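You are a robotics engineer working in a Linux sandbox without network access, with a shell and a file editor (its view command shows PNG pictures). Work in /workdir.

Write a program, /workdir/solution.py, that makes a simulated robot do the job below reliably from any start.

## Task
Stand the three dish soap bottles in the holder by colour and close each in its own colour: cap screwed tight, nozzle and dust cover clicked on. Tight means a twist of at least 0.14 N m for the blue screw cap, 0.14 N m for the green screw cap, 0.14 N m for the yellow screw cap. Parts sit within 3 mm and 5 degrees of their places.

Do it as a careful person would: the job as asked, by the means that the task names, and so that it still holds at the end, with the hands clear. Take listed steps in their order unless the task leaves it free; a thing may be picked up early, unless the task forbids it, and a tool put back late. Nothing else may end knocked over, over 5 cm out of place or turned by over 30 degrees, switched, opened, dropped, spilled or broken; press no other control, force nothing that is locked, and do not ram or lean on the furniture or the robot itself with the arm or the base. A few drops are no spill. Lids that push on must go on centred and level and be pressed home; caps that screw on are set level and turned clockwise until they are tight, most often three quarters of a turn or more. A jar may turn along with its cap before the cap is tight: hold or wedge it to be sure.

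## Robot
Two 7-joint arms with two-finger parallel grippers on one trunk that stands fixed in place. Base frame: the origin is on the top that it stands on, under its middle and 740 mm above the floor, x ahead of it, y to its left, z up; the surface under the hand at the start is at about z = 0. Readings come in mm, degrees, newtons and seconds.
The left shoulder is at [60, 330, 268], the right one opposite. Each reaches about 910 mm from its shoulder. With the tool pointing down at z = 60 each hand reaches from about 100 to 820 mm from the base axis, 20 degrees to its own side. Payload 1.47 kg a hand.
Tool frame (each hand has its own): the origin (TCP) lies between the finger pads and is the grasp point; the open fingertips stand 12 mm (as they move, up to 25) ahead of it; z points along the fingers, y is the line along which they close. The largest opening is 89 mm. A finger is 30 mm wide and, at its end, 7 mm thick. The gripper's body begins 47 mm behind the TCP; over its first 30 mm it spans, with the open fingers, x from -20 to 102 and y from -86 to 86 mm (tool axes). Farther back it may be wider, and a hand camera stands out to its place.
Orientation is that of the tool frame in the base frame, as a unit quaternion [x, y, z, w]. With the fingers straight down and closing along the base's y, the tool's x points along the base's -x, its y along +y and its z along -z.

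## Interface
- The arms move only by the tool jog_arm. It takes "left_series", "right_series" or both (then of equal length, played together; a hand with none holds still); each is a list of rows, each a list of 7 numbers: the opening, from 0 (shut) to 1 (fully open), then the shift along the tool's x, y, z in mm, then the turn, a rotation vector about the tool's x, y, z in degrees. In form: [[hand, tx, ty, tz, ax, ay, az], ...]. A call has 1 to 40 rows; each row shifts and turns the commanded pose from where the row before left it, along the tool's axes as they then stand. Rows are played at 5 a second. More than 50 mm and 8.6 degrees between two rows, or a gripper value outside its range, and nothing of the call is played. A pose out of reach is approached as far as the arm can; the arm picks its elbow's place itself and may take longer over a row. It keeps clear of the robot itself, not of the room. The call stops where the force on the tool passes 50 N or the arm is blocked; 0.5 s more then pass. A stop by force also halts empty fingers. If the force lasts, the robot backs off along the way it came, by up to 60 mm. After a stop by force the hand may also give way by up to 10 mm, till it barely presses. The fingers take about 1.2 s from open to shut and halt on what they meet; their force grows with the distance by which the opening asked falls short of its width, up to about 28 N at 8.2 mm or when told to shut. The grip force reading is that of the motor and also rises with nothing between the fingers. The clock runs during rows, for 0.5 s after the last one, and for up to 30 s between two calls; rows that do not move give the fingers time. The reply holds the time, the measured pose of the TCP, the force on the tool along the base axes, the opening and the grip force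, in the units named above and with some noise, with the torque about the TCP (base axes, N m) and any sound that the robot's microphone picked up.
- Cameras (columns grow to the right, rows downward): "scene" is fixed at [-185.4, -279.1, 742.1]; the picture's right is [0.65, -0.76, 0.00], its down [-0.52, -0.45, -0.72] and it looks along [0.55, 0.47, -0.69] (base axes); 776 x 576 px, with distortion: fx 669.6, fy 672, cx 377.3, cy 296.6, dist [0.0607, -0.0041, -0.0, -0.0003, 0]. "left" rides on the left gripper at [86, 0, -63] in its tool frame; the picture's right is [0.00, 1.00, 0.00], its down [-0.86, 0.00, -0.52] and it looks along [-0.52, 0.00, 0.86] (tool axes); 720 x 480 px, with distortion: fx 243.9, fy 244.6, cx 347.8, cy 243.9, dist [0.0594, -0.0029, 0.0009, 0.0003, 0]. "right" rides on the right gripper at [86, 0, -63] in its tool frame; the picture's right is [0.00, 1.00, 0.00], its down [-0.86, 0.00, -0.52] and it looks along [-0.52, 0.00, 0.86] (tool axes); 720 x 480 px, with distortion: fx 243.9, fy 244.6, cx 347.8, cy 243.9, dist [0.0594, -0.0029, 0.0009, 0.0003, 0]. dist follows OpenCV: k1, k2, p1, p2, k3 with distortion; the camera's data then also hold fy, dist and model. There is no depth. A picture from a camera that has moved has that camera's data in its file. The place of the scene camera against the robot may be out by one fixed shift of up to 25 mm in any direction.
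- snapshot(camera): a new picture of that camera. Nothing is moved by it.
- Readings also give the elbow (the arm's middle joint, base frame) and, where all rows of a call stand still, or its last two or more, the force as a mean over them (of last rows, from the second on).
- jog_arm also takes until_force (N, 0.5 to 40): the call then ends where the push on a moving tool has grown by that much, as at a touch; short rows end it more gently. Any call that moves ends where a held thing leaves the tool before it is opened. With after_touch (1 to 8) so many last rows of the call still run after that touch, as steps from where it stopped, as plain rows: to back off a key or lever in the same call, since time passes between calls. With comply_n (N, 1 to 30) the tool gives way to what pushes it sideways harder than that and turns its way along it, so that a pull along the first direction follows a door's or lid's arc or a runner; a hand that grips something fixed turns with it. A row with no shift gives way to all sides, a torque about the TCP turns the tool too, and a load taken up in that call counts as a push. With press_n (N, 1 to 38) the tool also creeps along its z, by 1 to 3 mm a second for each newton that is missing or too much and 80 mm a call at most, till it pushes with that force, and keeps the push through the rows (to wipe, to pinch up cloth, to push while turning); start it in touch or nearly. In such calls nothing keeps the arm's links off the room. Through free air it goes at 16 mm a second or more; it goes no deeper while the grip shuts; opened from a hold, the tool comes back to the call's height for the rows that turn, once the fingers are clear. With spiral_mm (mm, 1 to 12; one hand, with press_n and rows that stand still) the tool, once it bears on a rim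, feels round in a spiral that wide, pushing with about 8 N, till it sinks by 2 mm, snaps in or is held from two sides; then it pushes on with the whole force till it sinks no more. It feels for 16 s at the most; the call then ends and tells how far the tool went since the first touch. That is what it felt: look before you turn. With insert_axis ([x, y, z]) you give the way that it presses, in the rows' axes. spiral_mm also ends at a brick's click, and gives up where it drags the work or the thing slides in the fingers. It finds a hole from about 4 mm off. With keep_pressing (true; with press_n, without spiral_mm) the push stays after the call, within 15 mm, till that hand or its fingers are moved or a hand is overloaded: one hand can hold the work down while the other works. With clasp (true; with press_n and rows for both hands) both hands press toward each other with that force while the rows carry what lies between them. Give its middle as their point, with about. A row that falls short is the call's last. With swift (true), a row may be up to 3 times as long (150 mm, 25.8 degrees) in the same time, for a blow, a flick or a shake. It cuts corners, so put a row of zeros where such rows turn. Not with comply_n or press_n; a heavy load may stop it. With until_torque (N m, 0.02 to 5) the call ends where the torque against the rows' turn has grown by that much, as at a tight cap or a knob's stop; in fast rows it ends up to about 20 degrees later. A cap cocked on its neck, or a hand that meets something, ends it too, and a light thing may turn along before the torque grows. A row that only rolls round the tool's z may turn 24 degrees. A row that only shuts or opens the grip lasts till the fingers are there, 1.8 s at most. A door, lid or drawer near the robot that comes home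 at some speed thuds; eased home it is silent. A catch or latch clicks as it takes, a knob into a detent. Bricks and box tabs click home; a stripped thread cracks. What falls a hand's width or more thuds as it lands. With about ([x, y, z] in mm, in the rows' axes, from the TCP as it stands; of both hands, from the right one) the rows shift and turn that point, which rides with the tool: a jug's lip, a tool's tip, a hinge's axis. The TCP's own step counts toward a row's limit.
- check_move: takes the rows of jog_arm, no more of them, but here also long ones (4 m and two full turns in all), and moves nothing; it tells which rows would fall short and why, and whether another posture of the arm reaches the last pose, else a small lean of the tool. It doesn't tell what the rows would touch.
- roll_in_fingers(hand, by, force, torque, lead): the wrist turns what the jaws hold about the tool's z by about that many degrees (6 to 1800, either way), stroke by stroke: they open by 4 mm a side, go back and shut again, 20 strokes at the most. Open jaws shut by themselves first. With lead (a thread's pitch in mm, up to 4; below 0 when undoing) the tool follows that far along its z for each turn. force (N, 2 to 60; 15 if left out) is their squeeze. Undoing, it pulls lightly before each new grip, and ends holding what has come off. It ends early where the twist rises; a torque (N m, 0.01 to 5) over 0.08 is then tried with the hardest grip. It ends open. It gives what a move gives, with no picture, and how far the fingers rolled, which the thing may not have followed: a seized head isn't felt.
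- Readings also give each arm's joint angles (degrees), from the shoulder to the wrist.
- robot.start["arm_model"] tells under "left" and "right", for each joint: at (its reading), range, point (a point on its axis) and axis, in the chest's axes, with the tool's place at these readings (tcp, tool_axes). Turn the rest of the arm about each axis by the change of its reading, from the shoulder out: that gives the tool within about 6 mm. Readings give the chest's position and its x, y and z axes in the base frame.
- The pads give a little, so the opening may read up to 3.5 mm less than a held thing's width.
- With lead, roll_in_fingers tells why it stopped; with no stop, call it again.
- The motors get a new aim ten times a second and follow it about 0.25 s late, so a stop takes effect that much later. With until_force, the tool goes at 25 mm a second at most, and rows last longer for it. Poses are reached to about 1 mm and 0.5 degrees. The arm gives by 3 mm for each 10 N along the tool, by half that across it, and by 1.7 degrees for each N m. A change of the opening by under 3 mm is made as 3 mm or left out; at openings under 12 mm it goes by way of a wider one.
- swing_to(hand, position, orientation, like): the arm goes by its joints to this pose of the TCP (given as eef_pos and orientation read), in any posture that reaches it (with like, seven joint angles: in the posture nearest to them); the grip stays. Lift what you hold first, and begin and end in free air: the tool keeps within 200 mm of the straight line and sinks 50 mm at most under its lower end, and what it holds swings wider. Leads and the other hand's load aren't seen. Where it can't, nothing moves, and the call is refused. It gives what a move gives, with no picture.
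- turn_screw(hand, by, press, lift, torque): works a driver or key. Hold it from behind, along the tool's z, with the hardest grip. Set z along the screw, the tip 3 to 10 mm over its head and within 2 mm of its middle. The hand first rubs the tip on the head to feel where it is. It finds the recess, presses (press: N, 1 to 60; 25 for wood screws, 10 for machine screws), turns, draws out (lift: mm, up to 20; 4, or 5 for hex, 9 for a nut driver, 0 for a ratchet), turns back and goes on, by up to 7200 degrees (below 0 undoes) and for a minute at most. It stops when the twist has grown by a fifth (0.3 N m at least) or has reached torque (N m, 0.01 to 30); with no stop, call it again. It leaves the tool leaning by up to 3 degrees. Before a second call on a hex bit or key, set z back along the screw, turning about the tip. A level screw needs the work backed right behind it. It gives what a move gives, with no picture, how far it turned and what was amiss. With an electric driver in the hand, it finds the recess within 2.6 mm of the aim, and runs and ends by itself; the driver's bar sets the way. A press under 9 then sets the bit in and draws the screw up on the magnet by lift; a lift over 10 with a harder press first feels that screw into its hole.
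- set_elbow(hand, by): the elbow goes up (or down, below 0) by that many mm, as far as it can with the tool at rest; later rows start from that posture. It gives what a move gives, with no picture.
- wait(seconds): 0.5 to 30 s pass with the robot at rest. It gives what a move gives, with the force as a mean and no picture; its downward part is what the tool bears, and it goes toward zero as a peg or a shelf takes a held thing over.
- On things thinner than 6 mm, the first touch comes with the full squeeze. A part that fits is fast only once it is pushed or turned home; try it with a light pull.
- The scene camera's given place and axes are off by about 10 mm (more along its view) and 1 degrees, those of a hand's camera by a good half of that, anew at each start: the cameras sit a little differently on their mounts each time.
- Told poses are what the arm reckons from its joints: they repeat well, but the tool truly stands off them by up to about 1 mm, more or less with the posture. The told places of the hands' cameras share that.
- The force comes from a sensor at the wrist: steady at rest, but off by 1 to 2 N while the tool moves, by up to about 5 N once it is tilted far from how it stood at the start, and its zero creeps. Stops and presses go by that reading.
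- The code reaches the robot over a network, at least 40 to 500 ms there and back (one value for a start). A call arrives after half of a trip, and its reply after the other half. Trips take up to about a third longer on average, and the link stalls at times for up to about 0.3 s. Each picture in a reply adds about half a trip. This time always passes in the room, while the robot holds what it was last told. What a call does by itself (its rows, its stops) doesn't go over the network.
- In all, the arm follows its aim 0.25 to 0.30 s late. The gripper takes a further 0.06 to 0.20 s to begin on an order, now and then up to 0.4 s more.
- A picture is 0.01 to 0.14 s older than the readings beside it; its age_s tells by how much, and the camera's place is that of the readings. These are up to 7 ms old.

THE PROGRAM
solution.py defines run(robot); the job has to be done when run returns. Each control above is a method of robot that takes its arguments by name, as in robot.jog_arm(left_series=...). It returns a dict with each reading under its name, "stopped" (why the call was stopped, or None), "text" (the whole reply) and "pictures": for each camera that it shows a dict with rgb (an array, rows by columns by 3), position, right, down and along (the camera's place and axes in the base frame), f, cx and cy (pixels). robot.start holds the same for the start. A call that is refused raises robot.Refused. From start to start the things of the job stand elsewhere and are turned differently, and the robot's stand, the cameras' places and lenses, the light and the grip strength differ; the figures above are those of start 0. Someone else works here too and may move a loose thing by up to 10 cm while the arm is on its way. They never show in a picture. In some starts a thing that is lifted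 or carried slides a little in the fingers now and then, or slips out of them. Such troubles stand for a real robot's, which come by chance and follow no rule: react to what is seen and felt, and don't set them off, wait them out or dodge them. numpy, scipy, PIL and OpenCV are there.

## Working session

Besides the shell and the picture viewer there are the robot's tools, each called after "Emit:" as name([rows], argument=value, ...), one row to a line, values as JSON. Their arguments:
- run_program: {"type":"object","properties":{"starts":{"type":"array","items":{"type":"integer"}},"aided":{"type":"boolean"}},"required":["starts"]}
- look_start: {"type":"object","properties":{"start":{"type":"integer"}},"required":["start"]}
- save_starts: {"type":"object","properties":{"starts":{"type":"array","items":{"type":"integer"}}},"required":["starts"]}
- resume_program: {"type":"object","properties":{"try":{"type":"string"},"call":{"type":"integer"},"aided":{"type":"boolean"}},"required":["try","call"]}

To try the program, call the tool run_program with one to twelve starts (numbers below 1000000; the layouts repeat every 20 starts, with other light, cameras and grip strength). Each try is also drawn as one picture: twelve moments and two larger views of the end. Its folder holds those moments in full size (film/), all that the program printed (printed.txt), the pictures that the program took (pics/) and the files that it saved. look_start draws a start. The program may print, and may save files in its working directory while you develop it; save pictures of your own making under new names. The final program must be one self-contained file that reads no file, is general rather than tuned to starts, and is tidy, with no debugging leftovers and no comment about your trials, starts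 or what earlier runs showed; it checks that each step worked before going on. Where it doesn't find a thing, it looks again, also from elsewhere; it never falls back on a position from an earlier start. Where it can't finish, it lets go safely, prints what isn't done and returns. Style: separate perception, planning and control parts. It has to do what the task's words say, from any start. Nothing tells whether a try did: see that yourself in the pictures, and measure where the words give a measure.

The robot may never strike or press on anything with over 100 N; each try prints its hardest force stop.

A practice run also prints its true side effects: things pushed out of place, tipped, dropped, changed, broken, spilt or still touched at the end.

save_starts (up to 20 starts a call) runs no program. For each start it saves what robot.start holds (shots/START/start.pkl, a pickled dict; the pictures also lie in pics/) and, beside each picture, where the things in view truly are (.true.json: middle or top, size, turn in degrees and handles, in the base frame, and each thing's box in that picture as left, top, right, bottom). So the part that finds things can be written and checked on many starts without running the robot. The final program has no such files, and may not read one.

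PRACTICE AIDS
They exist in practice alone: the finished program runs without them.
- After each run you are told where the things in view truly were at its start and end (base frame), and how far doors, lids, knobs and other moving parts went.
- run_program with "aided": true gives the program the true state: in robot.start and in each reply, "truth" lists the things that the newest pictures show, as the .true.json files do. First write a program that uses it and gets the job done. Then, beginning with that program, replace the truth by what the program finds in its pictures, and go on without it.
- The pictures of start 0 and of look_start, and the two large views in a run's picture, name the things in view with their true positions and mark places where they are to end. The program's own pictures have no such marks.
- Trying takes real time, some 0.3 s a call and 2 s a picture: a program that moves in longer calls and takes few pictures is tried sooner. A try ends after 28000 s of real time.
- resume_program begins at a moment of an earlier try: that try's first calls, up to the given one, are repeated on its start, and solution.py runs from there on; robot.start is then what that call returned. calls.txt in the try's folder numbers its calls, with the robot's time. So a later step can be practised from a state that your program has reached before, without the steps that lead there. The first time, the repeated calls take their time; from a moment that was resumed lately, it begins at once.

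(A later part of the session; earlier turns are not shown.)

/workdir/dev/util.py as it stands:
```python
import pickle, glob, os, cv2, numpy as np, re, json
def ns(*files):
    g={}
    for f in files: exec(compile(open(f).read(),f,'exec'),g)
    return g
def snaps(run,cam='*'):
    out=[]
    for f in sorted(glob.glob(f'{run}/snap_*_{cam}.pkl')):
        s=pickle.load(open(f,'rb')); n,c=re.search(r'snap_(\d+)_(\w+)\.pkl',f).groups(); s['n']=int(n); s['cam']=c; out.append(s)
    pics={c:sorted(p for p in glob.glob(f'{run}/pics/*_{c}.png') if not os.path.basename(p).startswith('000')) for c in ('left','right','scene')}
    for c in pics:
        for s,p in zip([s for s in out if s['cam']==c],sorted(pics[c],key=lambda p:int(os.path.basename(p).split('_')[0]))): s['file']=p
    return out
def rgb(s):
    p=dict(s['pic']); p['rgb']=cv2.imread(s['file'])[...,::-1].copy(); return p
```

```bash
cd /workdir; cat src/c_planning.py
```

```text
# ---------------------------------------------------------------------------------------------
# Planning
# ---------------------------------------------------------------------------------------------

Pose = namedtuple("Pose", "position yaw lean")
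Posture = namedtuple("Posture", "joints elbow wrist")
Grasp = namedtuple("Grasp", "side pose opening clearance cost")

CLEAR_HEIGHT = 340
CLUTTER_HEIGHTS = np.arange(10, 270, 25)
# The leans that keep the camera and the wrist off the table.
LEANS = np.arange(-30.0, 61.0)
HAND_POINTS = np.concatenate([block(*[np.linspace(*ends, 3) for ends in ranges])
                              for ranges in hand_blocks(50) + WRIST_BLOCKS])


def at_height(pose, height):
    return pose._replace(position=np.r_[pose.position[:2], height])


def between(start, goal, angle, share):
    """The pose at that share of the way, if the yaw changes by that angle."""
    return Pose(start.position + share * (goal.position - start.position),
                start.yaw + share * angle, start.lean + share * (goal.lean - start.lean))


def posture(side, pose):
    """How an arm takes a pose with its elbow straight up."""
    shoulder, axes = SHOULDERS[side], tool_axes(pose.yaw, pose.lean)
    flange = pose.position - HAND_LENGTH * axes[:, 2] - shoulder
    forearm = unit(flange * [1, 1, 0])
    for _ in range(6):
        offset = unit(forearm - forearm @ axes[:, 2] * axes[:, 2])
        wrist = flange - WRIST_OFFSET * offset
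        plane, span = turn("z", bearing(wrist)), np.linalg.norm(wrist)
        pitch = arccos(wrist[2] / span)
        back, ahead = (arccos((near ** 2 + span ** 2 - far ** 2) / (2 * near * span))
                       for near, far in permutations((UPPER_ARM, FOREARM)))
        frame = plane @ turn("y", pitch + ahead + FOREARM_CRANK)
        forearm = frame[:, 2]
    tool = axes[:, 2] @ frame
    joints = np.array([bearing(wrist), pitch - back - UPPER_ARM_CRANK, 0,
                       back + ahead + UPPER_ARM_CRANK + FOREARM_CRANK, bearing(tool),
                       arccos(tool[2]), -bearing(offset @ axes)])
    joints[::2] *= -SIDES[side]
    elbow = UPPER_ARM * (plane @ turn("y", pitch - back))[:, 2]
    return Posture(joints, shoulder + elbow, shoulder + wrist)


def yaw_change(side, start, goal):
    """The turn from pose to pose, the way round that keeps the last joint in its range."""
    angle = wrap(goal.yaw - start.yaw)
    if abs(angle) < 5:
        return angle
    rolls = [posture(side, between(start, goal, angle, share)).joints[6]
             for share in np.linspace(0, 1, 9)]
    return angle - 360 * np.sign(angle) if np.abs(np.diff(rolls)).max() > 180 else angle


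def joint_strain(side, pose):
    """A cost for a pose that brings joints near their limits."""
    elbow, twist, bend, roll = posture(side, pose).joints[3:]
    return (((elbow - 130) / 35) ** 2 + 10 * max(0, elbow - 177) + 8 * max(0, 55 - elbow)
            + 2 * max(0, abs(twist) - 90) + 5 * max(0, 18 - bend)
            + (roll / 155) ** 2 + 5 * max(0, abs(roll) - 155))


def way_strain(side, poses):
    """The highest joint strain on the way through these poses."""
    return max(joint_strain(side, between(start, goal, angle, share))
               for start, goal in zip(poses, poses[1:]) for angle in [yaw_change(side, start, goal)]
               for share in np.linspace(0, 1, 7))


def hand_gaps(points, pose, opening):
    """How far each point is from the hand; below zero inside it."""
    local = ((points - pose.position) @ tool_axes(pose.yaw, pose.lean))[:, None]
    boxes = np.sort(np.array(hand_blocks(opening) + WRIST_BLOCKS, float), axis=2)
    outside = np.maximum(boxes[..., 0] - local, local - boxes[..., 1])
    return (np.linalg.norm(np.maximum(outside, 0), axis=2) + np.minimum(outside.max(2), 0)).min(1)


def forearm_gap(points, side, pose):
    """How close forearm and wrist come to these points or to the table."""
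    _, elbow, wrist = posture(side, pose)
    balls = np.c_[np.linspace(elbow, wrist, 8), [FOREARM_RADIUS] * 7 + [WRIST_RADIUS]]
    return min(np.linalg.norm(points - ball[:3], axis=1).min(initial=ball[2]) - ball[3]
               for ball in balls)


def column_gap(pose):
    """How close the hand comes to a column under a shoulder, on its way in from the front."""
    hand = pose.position + HAND_POINTS @ tool_axes(pose.yaw, pose.lean).T
    return min(np.hypot(np.maximum(hand[:, 0] - x, 0), hand[:, 1] - y).min() - COLUMN_RADIUS
               for x, y, _ in SHOULDERS.values())


def nearby(points, position, radius):
    return points[np.linalg.norm(points[:, :2] - position[:2], axis=1) < radius]


def tip_drop(lean, width):
    """How far the fingertips' lowest corner is under the TCP."""
    return tip_reach(width) * np.cos(np.radians(lean)) + 15 * abs(np.sin(np.radians(lean)))


def pinching(point, yaw, lean, width):
    """The pose that brings the pads to a point, raised if the fingertips would meet the table."""
    position = point - (tip_reach(width) - 12) * tool_axes(yaw, lean)[:, 2]
    return Pose(np.r_[position[:2], max(position[2], tip_drop(lean, width) + 3)], yaw, lean)


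def in_hand(thing, pose):
    return thing.relative_to(pose.position, tool_axes(pose.yaw, pose.lean))


def grip_width(held):
    return np.ptp(held.body()[:, 1])


def grip_length(held):
    """How much of the held thing's straight side lies between the pads."""
    x, _, z = held.place(block([0], [0], np.arange(0.25, PARTS[held.kind].side, 0.5))).T
    return 0.5 * np.sum((abs(x) < 14) & (z < tip_reach(grip_width(held)) - 1))


def lean_to_put_down(held):
    """The lean that stands the held thing up, or else lays it on its side, and a cost for it."""
    ups = np.array([tool_axes(0, lean)[2] for lean in LEANS])
    tilts, settles = arccos(ups @ held.axes[:, 2]), PARTS[held.kind].settles
    goal = 0 if tilts.min() < settles else 90
    falls = tip_drop(LEANS, grip_width(held)) + (held.body() @ ups.T).min(0)
    costs = (goal + 20 * ((tilts - goal) / settles) ** 2 + 4 * np.maximum(0, falls + 1)
             + np.maximum(0, LEANS - 40))
    return LEANS[np.argmin(costs)], costs.min()


def ways_to_take(thing):
    """Ways to take a thing, as (pose, opening, cost)."""
    if not thing.is_upright:
        return ways_to_turn_over(thing)
    part, ways = PARTS[thing.kind], []
    yaws = range(0, 360, 10) if thing.is_round else thing.yaw + np.arange(0, 360, 90)
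    for yaw, lean in product(yaws, (0, 20, -20, 35)):
        width = grip_width(in_hand(thing, Pose(thing.position, yaw, lean)))
        ways.append((pinching(np.r_[thing.position[:2], part.grip], yaw, lean, width),
                     min(width + part.play, 80), 1.5 * abs(lean) + width - part.width))
    return ways


def ways_to_turn_over(thing):
    """Ways to take a fallen thing; those cost least after which leaning the hand stands it up."""
    part, ways = PARTS[thing.kind], []
    point = thing.place((0, 0, max(part.side / 2, part.side - 25)))
    yaws = bearing(thing.axes[:, 2]) + np.arange(0, 360, 20 if thing.is_round else 90)
    for yaw, lean in product(yaws, (-30, -15, 0, 30, 45, 60)):
        width = grip_width(in_hand(thing, Pose(point, yaw, lean)))
        if width > 70:
            continue
        options = []
        for shift in range(-16, 17, 2):
            pose = pinching(point + turn("z", yaw)[:, 0] * shift, yaw, lean, width)
            held = in_hand(thing, pose)
            cost = lean_to_put_down(held)[1] + 1000 / max(grip_length(held), 1) ** 2
            options.append((pose, min(width + part.play, 80),
                            cost + max(0, lean - 40) + abs(shift) / 20))
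        ways.append(min(options, key=lambda way: way[2]))
    return ways


def ways_to_view(thing, yaws):
    """Poses from which the camera looks at a small thing aslant between the open fingers."""
    return [(Pose(thing.middle * [1, 1, 0] + turn("z", yaw) @ [-0.5 * height, 0, height], yaw, 0),
             FULL_OPENING, height / 20) for yaw, height in product(yaws, (75, 120, 200, 310))]


def putting(held, spot, yaw, lean):
    """The pose that rests the held thing on a spot, or the fingertips if they reach farther."""
    axes = tool_axes(yaw, lean)
    x, y, z = resting(*held.name, spot, axes @ held.axes).position - axes @ held.position
    return Pose(np.array([x, y, max(z, tip_drop(lean, grip_width(held)))]), yaw, lean)


def clutter_risk(clutter, pose, opening):
    """A cost for bringing the hand over unknown things, the more the lower it comes."""
    back = -tool_axes(pose.yaw, pose.lean)[:, 2]
    spots = nearby(clutter, pose.position + 150 * back, 130 + 150 * np.linalg.norm(back[:2]))
    points = np.c_[np.repeat(spots, len(CLUTTER_HEIGHTS), 0), np.tile(CLUTTER_HEIGHTS, len(spots))]
    depths = np.clip(12 - hand_gaps(points, pose, opening), 0, 15)
    return 1.5 * np.sqrt(depths @ np.exp(-points[:, 2] / 150))


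def rank_grasps(ways, others, clutter, sides=SIDES):
    """The grasps of these hands, with those first that leave most room and suit the arm."""
    solid = nearby(np.concatenate([other.body() for other in others]), ways[0][0].position, 380)
    grasps = []
    for pose, opening, cost in ways:
        hand_gap = hand_gaps(solid, pose, opening).min(initial=100)
        cost += clutter_risk(clutter, pose, opening) + max(0, 50 - column_gap(pose)) ** 2 / 12
        for side in sides:
            gap = min(hand_gap, forearm_gap(solid, side, pose))
            strain = joint_strain(side, pose) + joint_strain(side, staging(pose))
            grasps.append(Grasp(side, pose, opening, gap,
                                cost + strain + max(0, 18 - gap) ** 2 / 8 + 300 * (gap < 2)))
    return sorted(grasps, key=lambda grasp: grasp.cost)


def blocker(thing, loose, others, clutter):
    """The loose neighbour that has to go before a hand can get at the thing, if there is one."""
    ways = ways_to_take(thing)
    if rank_grasps(ways, others, clutter)[0].clearance > 3:
        return None
    best = rank_grasps(ways, [other for other in others if other not in loose], clutter)[0]
    gaps = {other: hand_gaps(other.body(), best.pose, best.opening).min() for other in loose}
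    return min((other for other in gaps if gaps[other] < 8), key=gaps.get, default=None)


def unlike(grasps):
    """Leaves out each grasp that is much like an earlier one."""
    kept = []
    for grasp in grasps:
        if all((grasp.side, grasp.pose.lean) != (other.side, other.pose.lean)
               or abs(wrap(grasp.pose.yaw - other.pose.yaw)) > 25 for other in kept):
            kept.append(grasp)
    return kept


def staging(pose):
    """The pose high over this one, drawn away from the robot's shoulders and mast."""
    position = np.r_[pose.position[:2], CLEAR_HEIGHT]
    for (x, y, _), room in [(at, 235) for at in SHOULDERS.values()] + [(np.zeros(3), 170)]:
        if abs(position[1] - y) < room:
            position[0] = max(position[0], x + np.sqrt(room ** 2 - (position[1] - y) ** 2))
    return pose._replace(position=position)


def ways_out(pose):
    """Ways up from a pose: straight, or first a step aside, should the robot's body be in the way."""
    steps = [(0, 0, 0), (45, 0, 20), (0, -45, 20), (0, 45, 20), -45 * tool_axes(*pose[1:])[:, 2]]
    starts = [pose._replace(position=pose.position + step) for step in steps]
    return [[start] + way_up(start, CLEAR_HEIGHT) for start in starts]


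def way_up(pose, height):
    """Poses that lead from the table up to a height, clear of the robot's own body."""
    low = max(pose.position[2], 90)
    return [at_height(pose, low), at_height(staging(pose), max(height, low))]


def passing_height(start, goal, held, others, clutter):
    """The height of the TCP at which hand and held thing pass over all that is near the way."""
    line = cKDTree(np.linspace(start.position, goal.position, 30)[:, :2])
    room = 130 + 250 * np.sin(np.radians(max(abs(start.lean), abs(goal.lean))))
    points = np.concatenate([other.body() for other in others])
    top = points[line.query(points[:, :2])[0] < room, 2].max(initial=0)
    if (line.query(clutter)[0] < 40).any():
        top = max(top, 160)
    below = max(-held.carried(axes=tool_axes(0, lean)).body()[:, 2].min()
                for lean in np.linspace(start.lean, goal.lean, 5))
    return max(top + max(below, 30) + 25, goal.position[2])


def way_over(start, goal, held, others, clutter):
    """Poses that take a held thing over whatever stands on the way to a goal."""
    poses = way_up(start, passing_height(start, goal, held, others, clutter))
    x, y, z = poses[-1].position
    if x > goal.position[0]:
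        poses.append(start._replace(position=np.array([goal.position[0], y, z])))
    return poses + [at_height(goal, z), goal]


def free_spots(near, others, clutter, side):
    """A few places within easy reach, close to the given one, with room all round for the hand."""
    spots = block(np.arange(160, 460, 10), np.arange(-300, 301, 10), [0])
    room = cKDTree(clutter).query(spots[:, :2])[0] - 30
    for other in others:
        body = other.body()
        gaps = cKDTree(body[:, :2]).query(spots[:, :2])[0]
        room = np.minimum(room, gaps - 45 * (body[:, 2].max() > 60))
    reach = {name: np.linalg.norm((spots - at)[:, :2], axis=1) for name, at in SHOULDERS.items()}
    cost = (np.linalg.norm(spots[:, :2] - near[:2], axis=1) + 20 * np.maximum(0, 50 - room)
            + 10 * np.maximum(0, reach[side] - 560)
            + 10 * np.maximum(0, 240 - np.minimum(*reach.values())))
    for _ in range(3):
        spot = spots[np.argmin(cost)]
        cost[np.linalg.norm(spots - spot, axis=1) < 80] = np.inf
        yield spot


def ways_to_put_down(side, start, held, others, clutter):
    """Ways from a pose to one that rests the held thing on a free spot, the best first."""
    lean, opening = lean_to_put_down(held)[0], grip_width(held) + PARTS[held.kind].play
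    ranked = []
    for number, spot in enumerate(free_spots(start.position, others, clutter, side)):
        options = [(putting(held, spot, yaw, lean), opening, abs(wrap(yaw - start.yaw)) / 30)
                   for yaw in range(0, 360, 15)]
        for grasp in unlike(rank_grasps(options, others, clutter, [side]))[:5]:
            above = at_height(grasp.pose, grasp.pose.position[2] + 20)
            way = way_over(start, above, held, others, clutter) + [grasp.pose]
            ranked.append((grasp.cost + way_strain(side, way) + 10 * number, way))
    return [way for _, way in sorted(ranked, key=lambda entry: entry[0])]


def search_pattern(spacing, layers):
    """Offsets on a triangular grid, from the middle outwards."""
    steps = range(-layers, layers + 1)
    grid = spacing * np.array([(i + j / 2, j * np.sqrt(0.75)) for i in steps for j in steps])
    distances = np.linalg.norm(grid, axis=1).round(3)
    order = np.lexsort((np.arctan2(grid[:, 1], grid[:, 0]), distances))
    return grid[order][distances[order] <= spacing * layers + 0.01]
```

```bash
cd /workdir; cat src/d_arm.py
```

```text
# ---------------------------------------------------------------------------------------------
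# Control
# ---------------------------------------------------------------------------------------------

class Setback(Exception):
    """A step didn't work."""


class DeadEnd(Setback):
    """A step didn't work, and trying again won't help."""


class Arm:
    """One arm. Rows are steps from the commanded pose, so that pose (the aim) is tracked here."""

    def __init__(self, robot, side):
        self.robot, self.side, self.sign = robot, side, SIDES[side]
        self.readings = robot.start
        self.camera = Camera(robot.start["pictures"][side], self.position, self.axes)
        self.held = None
        self.adopt_readings()

    def reading(self, name):
        return self.readings[f"{self.side}_{name}"]

    @property
    def position(self):
        return np.array(self.reading("eef_pos"), float)

    @property
    def axes(self):
        return Rotation.from_quat(self.reading("orientation")).as_matrix()

    @property
    def opening(self):
        return self.reading("gripper_width")

    @property
    def pace(self):
        """The length of a row in free air; a load is carried gently."""
        return 25 if self.held else 45

    def adopt_readings(self):
        """Takes the measured pose for the aim, where the robot itself has changed the aim."""
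        axes = self.axes
        self.aim = Pose(self.position, np.degrees(np.arctan2(-axes[0, 1], axes[1, 1])),
                        np.degrees(np.arctan2(axes[2, 0], -axes[2, 2])))
        self.grip = min(1.0, self.opening / FULL_OPENING) if not self.held else 0.0

    def rows_along(self, poses, step, angle_step=8.3):
        """Rows along straight lines through these poses."""
        rows, last = [], self.aim
        for start, goal in zip([self.aim, *poses], poses):
            angle = yaw_change(self.side, start, goal)
            count = 1 + int(max(np.linalg.norm(goal.position - start.position) / step,
                                np.hypot(angle, goal.lean - start.lean) / angle_step))
            for share in np.arange(1, count + 1) / count:
                pose, axes = between(start, goal, angle, share), tool_axes(last.yaw, last.lean)
                twist = Rotation.from_matrix(axes.T @ tool_axes(pose.yaw, pose.lean))
                rows.append([self.grip, *((pose.position - last.position) @ axes),
                             *twist.as_rotvec(degrees=True)])
                last = pose
        return np.array(rows).tolist()

    def rest_rows(self, count):
        return [[self.grip, 0, 0, 0, 0, 0, 0]] * count

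    def jog(self, rows, **options):
        """Plays the rows and tells whether they were stopped."""
        for first in range(0, len(rows), 40):
            self.readings = self.robot.jog_arm(**{f"{self.side}_series": rows[first:first + 40]},
                                               **options)
            if self.readings["stopped"]:
                return True
        return False

    def can_reach(self, poses):
        rows = self.rows_along(poses, self.pace)
        if len(rows) > 40:
            rows = self.rows_along(poses, 150, 45)
        reply = self.robot.check_move(**{f"{self.side}_series": rows})
        return "every row is in reach" in reply["text"]

    def follow(self, *poses):
        """Goes through poses in free air."""
        self.arrive(poses[-1], self.jog(self.rows_along(poses, self.pace) + self.rest_rows(1)))

    def arrive(self, pose, stopped):
        self.aim = pose
        if stopped or np.linalg.norm(self.position - pose.position) > 6:
            self.adopt_readings()
            self.check_hold()
            raise Setback(f"the {self.side} arm didn't get through")
        self.check_hold()

    def move(self, position):
        self.follow(self.aim._replace(position=np.array(position, float)))

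    def rise(self, height):
        if height > self.aim.position[2]:
            self.follow(at_height(self.aim, height))

    def swing(self, pose, shoulder_reversed=False):
        """Goes by the joints to a pose in the clear, with the elbow up; this also renews the aim."""
        joints = posture(self.side, pose).joints
        if shoulder_reversed:
            joints[:3] = joints[0] + 180, -joints[1], -170
        orientation = Rotation.from_matrix(tool_axes(pose.yaw, pose.lean)).as_quat()
        try:
            self.readings = self.robot.swing_to(hand=self.side, position=pose.position.tolist(),
                                                orientation=orientation.tolist(), like=joints.tolist())
        except self.robot.Refused as refusal:
            raise Setback(f"the {self.side} arm can't swing there") from refusal
        self.arrive(pose, self.readings["stopped"])

    def lower(self, height, force, step=5.0):
        """Goes straight down to a height, or until it bears on something, and tells if it does."""
        goal = at_height(self.aim, height)
        touched = self.jog(self.rows_along([goal], step) + self.rest_rows(1), until_force=force)
        self.aim = at_height(goal, self.position[2]) if touched else goal
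        self.check_hold()
        return touched

    def set_opening(self, opening):
        self.grip = float(np.clip(opening / FULL_OPENING, 0, 1))
        self.jog(self.rest_rows(2))

    def grasp(self, thing):
        """Shuts the fingers on a thing, which that centres between them."""
        opening = self.opening
        self.set_opening(0)
        held = thing.relative_to(self.position, self.axes)
        held.position[1] = 0
        log("held", held.position, grip_width(held), self.opening)  # dev
        if not -5 < self.opening - grip_width(held) < 3:
            self.set_opening(opening)
            raise Setback("the grip missed it")
        self.held = held

    def release(self, play):
        self.held = None
        self.set_opening(self.opening + play)

    def let_go(self):
        """As a last resort, sets a held thing down on whatever is under it."""
        with suppress(Setback):
            if self.held:
                self.lower(0, 4)
                self.release(18)

    def roll(self, degrees, **options):
        """Turns a screw cap stroke by stroke and returns the robot's account of that."""
        self.held = None
        self.readings = self.robot.roll_in_fingers(hand=self.side, by=degrees, force=25,
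                                                   lead=3 if degrees > 0 else -3, **options)
        self.adopt_readings()
        return self.readings["text"]

    def check_hold(self):
        if self.held and self.opening < 8:
            self.held = None
            raise Setback("it slipped out of the fingers")

    def look(self):
        picture = self.robot.snapshot(camera=self.side)["pictures"][self.side]
        return View(picture, self.camera, self.opening)
```

```bash
cd /workdir; cat src/e_job.py
```

```text
ATTEMPTS = 6
SEAT_TOLERANCE = 2

# Where the hands look from, as x, y towards the hand's own side, and yaw.
LOOKOUTS = [(380, 230, 180), (230, 110, 180), (300, 90, 0)]
MORE_LOOKOUTS = [(420, 60, 180), (330, 330, 270), (400, 330, 90), (260, 0, 90)]
# Where they look at the holder from, as the offset from its middle and yaw.
HOLDER_LOOKOUTS = [((-90, 0, 190), 0), ((0, -60, 165), 90), ((0, 0, 115), 90), ((0, 0, 165), 180),
                   ((0, 60, 165), 270)]

# The height of the rim that a part has to pass at its place, and how far under it the part's foot
# is once it has found the way in. Then how to feel for it: force, step and spacing of the taps.
Entry = namedtuple("Entry", "rim depth force step spacing")
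ENTRIES = {
    "bottle": Entry(40, 15, 7, 4, 3.0),
    "cap": Entry(146, 6.5, 3, 2, 2.0),
    "nozzle": Entry(166, 2.5, 3, 2, 1.8),
    "cover": Entry(169, 18.1, 3, 2, 1.8),
}
PUSH_FITS = ("nozzle", "cover")


class Job:
    def __init__(self, robot):
        self.arms = {side: Arm(robot, side) for side in SIDES}
        self.parked = set()
        self.holders, self.pockets = {}, {}
        self.loose, self.fitted = {}, {}
        self.unsettled, self.searches = set(), Counter()
        self.clutter = np.zeros((0, 2))

    def others(self, thing=None):
        known = [*self.holders.values()][:1] + [*self.loose.values(), *self.fitted.values()]
        return [other for other in known if other is not thing]

    # ----- Getting about -----

    def travel(self, arm, pose):
        """Takes an empty hand over everything to a pose in the clear."""
        if arm.aim.position[2] < CLEAR_HEIGHT - 5:
            ways = ways_out(arm.aim)
            arm.follow(*next(filter(arm.can_reach, ways), ways[0]))
        arm.swing(pose)

    def park(self, arm):
        """Takes an arm aside. The left one also turns its bulging shoulder away from the work."""
        if arm.side not in self.parked:
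            self.travel(arm, Pose(np.array([380.0, 620 * arm.sign, 380]), 180, 0))
            if arm.side == "left":
                arm.swing(arm.aim, shoulder_reversed=True)
            self.parked.add(arm.side)

    def use(self, side):
        """Gives that arm the table to itself."""
        for other in self.arms.values():
            if other.side != side:
                self.park(other)
        arm = self.arms[side]
        if side == "left" and side in self.parked:
            arm.swing(arm.aim)
        self.parked.discard(side)
        return arm

    def approach(self, ways, others, height):
        """Brings the hand that is best placed for one of the ways over it, down to that height."""
        grasps = sorted(rank_grasps(ways, others, self.clutter),
                        key=lambda grasp: grasp.cost + 2 * (grasp.side in self.parked))
        for grasp in unlike(grasp for grasp in grasps if grasp.clearance > 0)[:12]:
            log("grasp", grasp)  # dev
            arm, pose = self.use(grasp.side), grasp.pose
            over = at_height(pose, max(height, pose.position[2]))
            try:
                self.travel(arm, staging(pose))
            except Setback:
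                continue
            if arm.can_reach([over, pose, *way_up(pose, CLEAR_HEIGHT)]):
                arm.grip = grasp.opening / FULL_OPENING
                arm.follow(over)
                return arm, grasp
        raise Setback("no hand can get at it")

    # ----- Getting to know the table -----

    def look_out(self, side, lookout):
        x, y, yaw = lookout
        arm = self.use(side)
        self.travel(arm, Pose(np.array([x, y * arm.sign, CLEAR_HEIGHT], float), yaw * arm.sign, 0))
        if arm.grip < 1:
            arm.set_opening(FULL_OPENING)
        return arm.look()

    def look_at(self, thing, *choices):
        """Close views of a thing, one for each choice of yaws that a hand can get to."""
        views = []
        for yaws in choices:
            with suppress(Setback):
                arm, _ = self.approach(ways_to_view(thing, yaws), self.others() + [thing], 0)
                views.append(arm.look())
        return views

    def survey(self):
        views = [view for side in SIDES for view in self.measure_holder(side)]
        self.pockets = read_labels(views, self.holders["left"])
        matches = [find_thing(views, name) for name in product(PARTS, COLOURS)]
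        for weight, thing in sorted(matches, key=lambda match: -match[0]):
            log("recognise", round(weight, 1), thing and (thing.kind, thing.colour, thing.position, round(thing.yaw)))  # dev
            if weight > 1.1 and is_apart(thing, self.loose.values()):
                self.loose[thing.name] = thing
        self.clutter = find_clutter(views, self.others())

    def measure_holder(self, side):
        """Finds the holder with one hand and calibrates that hand's camera on it."""
        arm = self.arms[side]
        views = [self.look_out(side, lookout) for lookout in LOOKOUTS[:-1]]
        for lookout in LOOKOUTS[-1:] + MORE_LOOKOUTS:
            views.append(self.look_out(side, lookout))
            holder = find_holder(views[-1])
            if holder is None:
                continue
            for (x, y, z), yaw in HOLDER_LOOKOUTS:
                pose = Pose(holder.place((x, y * arm.sign, z)), holder.yaw + yaw * arm.sign, 0)
                arm.follow(at_height(arm.aim, max(arm.aim.position[2], 165)),
                           at_height(pose, max(z, 165)), pose)
                views.append(arm.look())
            quality = calibrate(arm.camera, views, holder)
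            log("calib", side, quality, holder.position, holder.yaw, arm.camera.error.round(2).tolist())  # dev
            if quality > 0.7:
                self.holders[side] = holder
                return views
        raise Setback("the holder wasn't found")

    def inspect(self, guess):
        """Takes a close look where a small part seems to be, and enters it however it rests."""
        def allowed(thing):
            return not is_apart(thing, [guess], 60) and is_apart(thing, self.others())

        views = self.look_at(guess, range(0, 360, 30))
        if views:
            views += self.look_at(guess, bearing(views[0].axes[:, 2]) + np.array([75, 105, 255, 285]))
        weight, thing = find_thing(views, guess.name, allowed, fallen=True)
        log("inspect", round(weight, 2), thing and (thing.middle, thing.axes[:, 2]))  # dev
        if weight < 0.7:
            return
        if abs(thing.axes[2, 2]) < 0.9:
            heading = bearing(thing.axes[:, 2])
            views += self.look_at(thing, *[heading + end + np.array([0, -25, 25]) for end in (0, 180)])
        self.loose[thing.name] = right_way_round(views, refine(views, thing))

    def search(self, name):
        """Looks for a part with both hands, from more places each time that it is lost."""
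        views, ruled_out = [], []
        sides = sorted(SIDES, key=lambda side: side in self.parked)
        self.searches[name] += 1
        for stage, (lookouts, side) in enumerate(product((LOOKOUTS, MORE_LOOKOUTS), sides), 1):
            views += [self.look_out(side, lookout) for lookout in lookouts]
            while stage >= min(self.searches[name], 4) and len(ruled_out) < 2 * stage:
                weight, guess = find_thing(
                    views, name, lambda thing: is_apart(thing, self.others() + ruled_out), fallen=True)
                log("search", round(weight, 2), guess and (guess.middle, guess.axes[:, 2]))  # dev
                if weight < 1:
                    break
                if guess.kind == "bottle":
                    self.loose[name] = right_way_round(views, guess)
                else:
                    self.inspect(guess)
                if name in self.loose:
                    return
                ruled_out.append(guess)
        raise DeadEnd("it is nowhere in sight")

    def locate(self, name):
        if name in self.unsettled:
            self.unsettled.remove(name)
            guess = self.loose.pop(name)
            if guess.kind != "bottle":
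                self.inspect(guess)
        if name not in self.loose:
            self.search(name)
        log_truth(self.loose[name])  # dev
        return self.loose[name]

    def confirm(self, view, thing):
        """Corrects the thing's place by a close view, and tells how far that moved it."""
        seen = refine([view], thing.carried(), (12, 6, 3, 2), 4.0)
        shift = seen.middle - thing.middle
        distance, turned = np.linalg.norm(shift), abs(wrap(seen.yaw - thing.yaw))
        log("confirm", thing.kind, thing.colour, "sight %.2f share %.2f" % agreement(view, seen), thing.middle, shift, "turned %.1f" % turned)  # dev
        if agreement(view, seen)[1] < 0.55 or distance > 7 or turned > 15:
            del self.loose[thing.name]
            raise Setback("it isn't where it was")
        if thing.kind != "bottle" or distance > 3:
            thing.position = thing.position + shift
        return distance

    # ----- Picking up and putting down -----

    def pick(self, thing):
        arm, grasp = self.approach(ways_to_take(thing), self.others(thing),
                                   thing.body()[:, 2].max() + 50)
        offset = grasp.pose.position - thing.position
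        self.confirm(arm.look(), thing)
        arm.move(np.r_[(thing.position + offset)[:2], arm.aim.position[2] - 12])
        if arm.lower(grasp.pose.position[2], 5):
            self.unsettled.add(thing.name)
            raise Setback("the fingers met something")
        if self.confirm(arm.look(), thing) > 3:
            raise Setback("it has shifted")
        del self.loose[thing.name]
        arm.grasp(thing)
        return arm

    def put_down(self, arm, keep_clear=()):
        """Sets the held thing on a free spot, upright if the hand can lean that far."""
        held, others = arm.held, self.others() + list(keep_clear)
        ways = ways_to_put_down(arm.side, arm.aim, held, others, self.clutter)
        way = next(filter(arm.can_reach, ways), None)
        if way is None:
            raise Setback("there is no place to put it down")
        log("put", ways.index(way) if way is ways[0] else "later", way[-1], "strain %.0f" % way_strain(arm.side, way))  # dev
        arm.follow(*way[:-1])
        arm.lower(way[-1].position[2] - 10, 4, 2)
        thing = held.carried(arm.position, arm.axes)
        arm.release(18)
        self.loose[held.name] = resting(*held.name, thing.middle, thing.axes)

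    def pick_upright(self, name):
        """Picks a part up from straight above, if need be after standing it up in the open."""
        for _ in range(7):
            thing = self.locate(name)
            loose = [other for other in self.loose.values() if other is not thing]
            neighbour = blocker(thing, loose, self.others(thing), self.clutter)
            first = self.locate(neighbour.name) if neighbour else thing
            arm = self.pick(first)
            if first is thing and thing.is_upright and abs(arm.aim.lean) < 2:
                return arm
            self.put_down(arm)
            if not first.is_upright:
                self.unsettled.add(first.name)
        raise Setback("it won't stand up")

    def clear_the_way(self):
        """Moves small parts that would be hard to get at once the bottles stand in the holder."""
        bottles = [self.place_of("left", name) for name in product(PARTS, COLOURS)]
        things = [self.locate(name) for name in product(PARTS, COLOURS)]
        for thing in (thing for thing in things if thing.kind != "bottle"):
            now, later = (rank_grasps(ways_to_take(thing), [self.holders["left"]] + extra,
                                      self.clutter)[0].cost for extra in ([], bottles))
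            log("way", thing.kind, thing.colour, round(now), round(later))  # dev
            if later > now + 25:
                self.put_down(self.pick(thing), bottles)

    # ----- Assembling -----

    def place_of(self, side, name):
        (kind, colour), holder = name, self.holders[side]
        return Thing(kind, colour, holder.place((0, self.pockets[colour], PARTS[kind].seat)),
                     turn("z", holder.yaw + 90))

    def over_place(self, arm, place, height):
        """The pose that holds the part with its foot at that height over its place."""
        yaw = self.holders[arm.side].yaw + 90 * arm.sign
        if place.kind == "bottle" and abs(arm.held.axes[0, 0]) < 0.7:
            yaw += 90 * arm.sign
        return Pose(np.r_[place.position[:2], height] - tool_axes(yaw) @ arm.held.position, yaw, 0)

    def bring(self, arm):
        """Carries the held part over its place and returns that; a push fit's follows the cap."""
        place = self.place_of(arm.side, arm.held.name)
        goal = self.over_place(arm, place, ENTRIES[place.kind].rim + 22)
        arm.follow(*way_over(arm.aim, goal, arm.held, self.others(), self.clutter))
        if place.kind in PUSH_FITS:
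            view = arm.look()
            cap = refine([view], self.place_of(arm.side, ("cap", place.colour)), (8, 4, 2, 2), 3.0)
            log("cap at", (cap.position - place.position)[:2], agreement(view, cap))  # dev
            if agreement(view, cap)[1] > 0.5:
                place.position[:2] = cap.position[:2]
        return place

    def feel_in(self, arm, place):
        """Taps round the place with the held part until the part finds its way in."""
        entry = ENTRIES[place.kind]
        start = self.over_place(arm, place, entry.rim + 8).position

        def tap(offset):
            arm.move(start + offset)
            arm.lower(start[2] - 14 - entry.rim + place.position[2], entry.force, entry.step)
            return start[2] - 8 - arm.position[2]

        # A first tap beside the opening tells how far a push fit has slid down in the fingers.
        sag = 0.0
        if place.kind in PUSH_FITS:
            sag = -tap(6 * arm.axes[:, 1] * [1, 1, 0])
            log("sag %.1f" % sag)  # dev
            arm.rise(start[2])
            if abs(sag) > 5:
                raise Setback("it has slid in the fingers")
        for offset in search_pattern(entry.spacing, 2):
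            depth = tap(np.r_[offset, 0]) + sag
            log("tap", place.kind, offset, "depth %.1f" % depth, "off", (arm.position - start)[:2])  # dev
            if depth > entry.depth:
                return
            arm.rise(start[2])
        raise Setback("it didn't find its way in")

    def fasten(self, arm, place):
        """Screws or pushes the part home and lets go of it."""
        if place.kind == "cap":
            if not any("twist at the wrist rose" in arm.roll(720, torque=0.2) for _ in range(4)):
                raise Setback("it doesn't get tight")
            return
        if place.kind in PUSH_FITS:
            arm.lower(arm.held.position[2] + place.position[2] - 10, 14, 1.5)
            log("pushed %.1f" % (arm.position[2] - arm.held.position[2]))  # dev
        arm.release(16)

    def press_top(self, arm, place, force):
        """Presses on the part with the shut fingertips and tells how far it stands too high."""
        top = place.position[2] + PARTS[place.kind].height + tip_reach(0)
        arm.rise(max(top, arm.aim.position[2] + 10) + 14)
        arm.set_opening(0)
        arm.move(np.r_[place.position[:2], arm.aim.position[2] - 4])
        arm.lower(top - 14, force, 1.5)
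        log("top", place.kind, place.colour, "%.1f" % (arm.position[2] - top))  # dev
        return arm.position[2] - top

    def take_off(self, arm, place, excess):
        """Takes hold again of a bottle or cap that sits badly, so that it can be fitted anew."""
        part, thing = PARTS[place.kind], place.carried((0, 0, excess))
        pose = pinching(thing.place((0, 0, part.grip)), place.yaw + 180 * (arm.sign < 0), 0, part.width)
        arm.rise(arm.aim.position[2] + 10)
        arm.set_opening(part.width + part.play)
        arm.follow(at_height(pose, arm.aim.position[2]))
        arm.lower(pose.position[2], 5)
        if place.kind == "cap":
            arm.roll(-900)
            thing.position[2] = arm.position[2] + thing.position[2] - pose.position[2]
        arm.grasp(thing)

    def install(self, name):
        arm = self.pick_upright(name)
        place, fastened = self.bring(arm), True
        try:
            self.feel_in(arm, place)
            self.fasten(arm, place)
        except Setback:
            if arm.held:
                raise
            fastened = place.kind != "cap"
        excess = self.press_top(arm, place, 24 if place.kind in PUSH_FITS else 6)
        if excess > SEAT_TOLERANCE and place.kind in PUSH_FITS:
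            excess = self.press_top(arm, place, 34)
        if excess < -SEAT_TOLERANCE:
            raise Setback("it isn't at its place")
        if excess > SEAT_TOLERANCE or not fastened:
            if place.kind in PUSH_FITS:
                raise DeadEnd("it doesn't go home")
            self.take_off(arm, place, excess)
            raise Setback("it doesn't sit right")
        self.fitted[name] = place

    # ----- The whole job -----

    def empty_hands(self):
        for arm in self.arms.values():
            if arm.held:
                name = arm.held.name
                self.put_down(arm)
                self.unsettled.add(name)

    def withdraw(self):
        for arm in self.arms.values():
            self.park(arm)

    def attempt(self, label, step, *arguments):
        """Repeats a step until it has worked, and tells whether it has."""
        for _ in range(ATTEMPTS):
            try:
                self.empty_hands()
                log("=====", label); save_job(self)  # dev
                step(*arguments)
                return True
            except Setback as setback:
                print(f"{label}: {setback}")
                log("SETBACK", label, setback)  # dev
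                if isinstance(setback, DeadEnd):
                    break
        for arm in self.arms.values():
            arm.let_go()
        return False

    def work(self):
        labels = {(kind, colour): f"{colour} {PARTS[kind].name}"
                  for kind, colour in product(PARTS, COLOURS)}
        if self.attempt("looking round", self.survey):
            self.attempt("making room", self.clear_the_way)
            given_up = set()
            for (kind, colour), label in labels.items():
                if colour not in given_up and not self.attempt(label, self.install, (kind, colour)):
                    given_up.add(colour)
        self.attempt("withdrawing", self.withdraw)
        missing = [label for name, label in labels.items() if name not in self.fitted]
        print("Not done: " + ", ".join(missing) if missing else "All three bottles are closed.")


def run(robot):
    Job(robot).work()
```

```bash
cd /workdir; cat dev/debug.py dev/drop_job.py dev/rec.sh dev/lg.sh dev/off.py; ls runs | tail -12; ls runs/024_start4 | head
```

```text
# ------------------------------- development harness -------------------------------
import pickle, time, traceback, builtins
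_run = run
_LOG = open("log.txt", "w")
def log(*a):
    if a[0] in ("search", "inspect"): SPY.searching = True
    builtins.print(*a, file=_LOG); _LOG.flush()
np.set_printoptions(precision=1, suppress=True, linewidth=220)
class _Spy:
    def __init__(s, robot):
        s._r = robot; s.start = robot.start; s.Refused = robot.Refused; s.n = 0; s.last = robot.start; s.truth = {}; s.where = {}; s.where_all = {}; s.searching = False
        if not {"left", "right"} <= set(robot.start.get("pictures") or {}):
            s.start = dict(robot.start); s.start["pictures"] = {c: robot.snapshot(camera=c)["pictures"][c] for c in SIDES}
            s.start.setdefault("arm_model", {c: {"point": [[60.0, 330.0 * SIDES[c], 0]]} for c in SIDES})
        pickle.dump(dict(s.start), open("start.pkl", "wb"))
    def __getattr__(s, name):
        def f(**k):
            r = getattr(s._r, name)(**k); s.n += 1
            if r.get("truth"): s.truth = {t["name"]: t for t in r["truth"]}
            if name == "snapshot":
                s.where_all.update({t["name"]: t for t in r.get("truth") or []})
                c = k["camera"]; pic = dict(r["pictures"][c]); pic.pop("rgb")
                pickle.dump({"pic": pic, "state": {a: b for a, b in s.last.items() if a not in ("pictures", "truth")}, "truth": r.get("truth")}, open(f"snap_{s.n:03d}_{c}.pkl", "wb"))
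                log(s.n, "snap", c, [(t["name"], t["centre"], t["tilt"]) for t in r.get("truth") or [] if t["name"] in s.where and t["name"] != "leaflet" and (np.abs(np.subtract(t["centre"], s.where[t["name"]])).max() > 1.5)] or "")
                s.where.update({t["name"]: t["centre"] for t in r.get("truth") or []}); return r
            h = k.get("hand") or ("left" if "left_series" in k else "right")
            extra = [l.split("; the commanded pose")[0][:300] for l in r["text"].split("\n") if not l.startswith(("left_", "right_", "chest", "t:", "left joints", "right joints"))]
            if name == "check_move":
                log(s.n, "check", h[0], extra); return r
            s.last = r
            R = Rotation.from_quat(r[h + "_orientation"]).as_matrix()
            log(s.n, name[:4], h[0], r["t"], {a: b for a, b in k.items() if "series" not in a and a not in ("hand", "like", "orientation")} or "", r[h + "_eef_pos"], "yaw%.1f" % np.degrees(np.arctan2(-R[0, 1], R[1, 1])), "F", r[h + "_force"], "Tz", r[h + "_torque"][2], "w", r[h + "_gripper_width"], r[h + "_finger_force"], "q", [round(a) for a in r[h + "_joint angles"]], extra or "")
            return r
        return f
SPY = None
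_SEEN = set()
def log_truth(t):
    if id(t) in _SEEN or not SPY.searching: return
    _SEEN.add(id(t)); SPY.searching = False
    r = SPY.where_all.get(t.colour + " " + {"bottle": "dish soap bottle"}.get(t.kind, PARTS[t.kind].name))
    log("located", t.name, t.middle, "tilt %.0f dir %.0f" % (arccos(t.axes[2, 2]), bearing(t.axes[:, 2])), "true", r and (r["centre"], r["tilt"], r["yaw"]))
def _flat(t): return (t.kind, t.colour, t.position, t.axes)
def save_job(j):
    d = {k: {n: _flat(t) for n, t in getattr(j, k).items()} for k in ("holders", "loose", "fitted")}
    d.update(pockets=j.pockets, clutter=j.clutter, parked=j.parked, errors={s: a.camera.error for s, a in j.arms.items()}, aims={s: tuple(a.aim) for s, a in j.arms.items()})
    pickle.dump(d, open(f"job_{SPY.n:03d}.pkl", "wb"))
def load_job(robot, path):
    j = Job(robot); d = pickle.load(open(path, "rb"))
    for k in ("holders", "loose", "fitted"): setattr(j, k, {n: Thing(*t) for n, t in d[k].items()})
    j.pockets, j.clutter, j.parked = d["pockets"], d["clutter"], d["parked"]
    for s, a in j.arms.items(): a.camera.correct(d["errors"][s]); a.aim = Pose(*d["aims"][s])
    return j
def run(robot):
    global SPY
    SPY = _Spy(robot); t0 = time.time()
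    try: _run(SPY)
    except Exception:
        log(traceback.format_exc()); raise
    finally: log("real time", round(time.time() - t0), "cpu", round(time.process_time()))


# fault injection: let parts fall out of the fingers during the carry
_rng = None; _dropped = set(); DROP_SHARE = 0.5
_follow, _bring = Arm.follow, Job.bring
def _bring2(self, arm):
    global _rng
    if _rng is None: _rng = np.random.default_rng(int(abs(arm.camera.error[:3] @ [1e3, 1e4, 1e5])))
    name = arm.held.name
    if name not in _dropped:
        _dropped.add(name)
        if _rng.random() < DROP_SHARE:
            def follow(*poses):
                del arm.follow
                rows = arm.rows_along(poses, arm.pace); k = int(_rng.integers(2, min(11, len(rows) - 2)))
                rows = rows[:k + 2]
                for r in rows[k:]: r[0] = (arm.opening + 7) / FULL_OPENING
                arm.jog(rows); arm.set_opening(0); log("DROPPED", name, "row", k, arm.position)
                arm.arrive(poses[-1], True)
            arm.follow = follow
    return _bring(self, arm)
Job.bring = _bring2
#!/bin/bash
# recovery log
for r in "$@"; do echo "--- $r"; dev/lg.sh $r 400 | grep -E "^(=====|DROPPED|put|SETBACK|real|search|inspect|marks|located|confirm|grasp|held)|stopped|heard" | sed -e 's/[()]//g; s/, opening=[0-9.]*//; s/pose=Pose//; s/clearance=/gap /; s/cost=/c /; s/yaw=/y/; s/lean=/l/; s/F \[.*\] \[\x27/ \[\x27/' | awk '/^=====/{if(bad)printf "%s",buf; buf="";bad=0} {buf=buf $0 "\n"} /SETBACK|search|inspect/{bad=1} END{if(bad)printf "%s",buf}' | cut -c1-${W:-150}; done
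#!/bin/bash
# short log: everything but plain calls
grep -vE '^[0-9]+ (jog_|check|snap (left|right) $)' $1/log.txt | sed -e 's/np.float64//g; s/array//g; s/Grasp(side=//; s/position=//; s/  */ /g' -e 's/\([0-9]\.[0-9][0-9]\)[0-9]*/\1/g' | cut -c1-${2:-170}
import os
os.environ['OMP_NUM_THREADS']='1'; os.environ['OPENBLAS_NUM_THREADS']='1'
import sys; sys.path.insert(0,'/workdir'); sys.path.insert(0,'/workdir/dev')
from util import *
from tools_mont import mont
import time
globals().update({k:v for k,v in ns(*sorted(glob.glob('/workdir/src/[a-d]*.py'))).items() if not k.startswith('__')})
np.set_printoptions(precision=2,suppress=True,linewidth=200)
KN={'dish soap bottle':'bottle','screw cap':'cap','nozzle':'nozzle','dust cover':'cover'}
def truth_of(lst):
    T={}
    for t in lst or []:
        c,_,k=t['name'].partition(' ')
        if k in KN: T[KN[k],c]=t
    return T
def load(run):
    st=pickle.load(open(run+'/start.pkl','rb')); cams={}; V={'left':[],'right':[]}; T=truth_of(st.get('truth'))
    for s in V:
        cams[s]=Camera(st['pictures'][s],np.array(st[s+'_eef_pos']),Rotation.from_quat(st[s+'_orientation']).as_matrix())
    for s in snaps(run):
        if s['cam']=='scene': continue
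        v=View(rgb(s),cams[s['cam']],s['state'][s['cam']+'_gripper_width']); v.n=s['n']; v.truth=truth_of(s['truth']); v.side=s['cam']; V[s['cam']].append(v)
        for k,t in v.truth.items(): T.setdefault(k,t)
    return st,cams,V,T
def draw(v,things,scale=1,img=None):
    im=cv2.resize(np.ascontiguousarray(v.rgb[...,::-1]),None,fx=scale,fy=scale,interpolation=cv2.INTER_CUBIC) if img is None else img
    for t in things:
        pts,px,n=outline(v,t); sh=v.shows(t.place(pts))
        for p in px[sh]: cv2.circle(im,tuple(int(a) for a in np.round((p+0.5)*scale-0.5)),0 if scale<3 else 1,(255,0,255),-1)
    return im
def loadc(run):
    st,cams,V,T=load(run)
    for l in open(run+'/log.txt'):
        if l.startswith('calib'): cams[l.split()[1]].correct(eval(l[l.rindex('['):]))
    return sorted(V['left']+V['right'],key=lambda v:v.n),T
def sheet(ims,cols,path='tmp/a.png',scale=1):
    ims=[cv2.resize(i,None,fx=scale,fy=scale,interpolation=cv2.INTER_AREA) for i in ims]
    while len(ims)%cols: ims.append(np.zeros_like(ims[0]))
    cv2.imwrite(path,np.vstack([np.hstack(ims[i:i+cols]) for i in range(0,len(ims),cols)]))
def label(im,t): cv2.putText(im,str(t),(4,22),0,0.8,(0,0,255),2); return im
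log=lambda *a: print('   ',*a)
outline.__globals__['log']=log
022_start6
023_start10
023_start14
023_start15
023_start16
023_start4
023_start5
023_start7
024_start10
024_start15
024_start16
024_start4
calls.txt
film
film.png
job_000.pkl
job_041.pkl
job_053.pkl
job_071.pkl
job_097.pkl
job_131.pkl
job_177.pkl
```

```bash
cd /workdir; W=170 dev/rec.sh 024_start10 | head -220
```

```text
--- 024_start10grep: 024_start10/log.txt: No such file or directory
```

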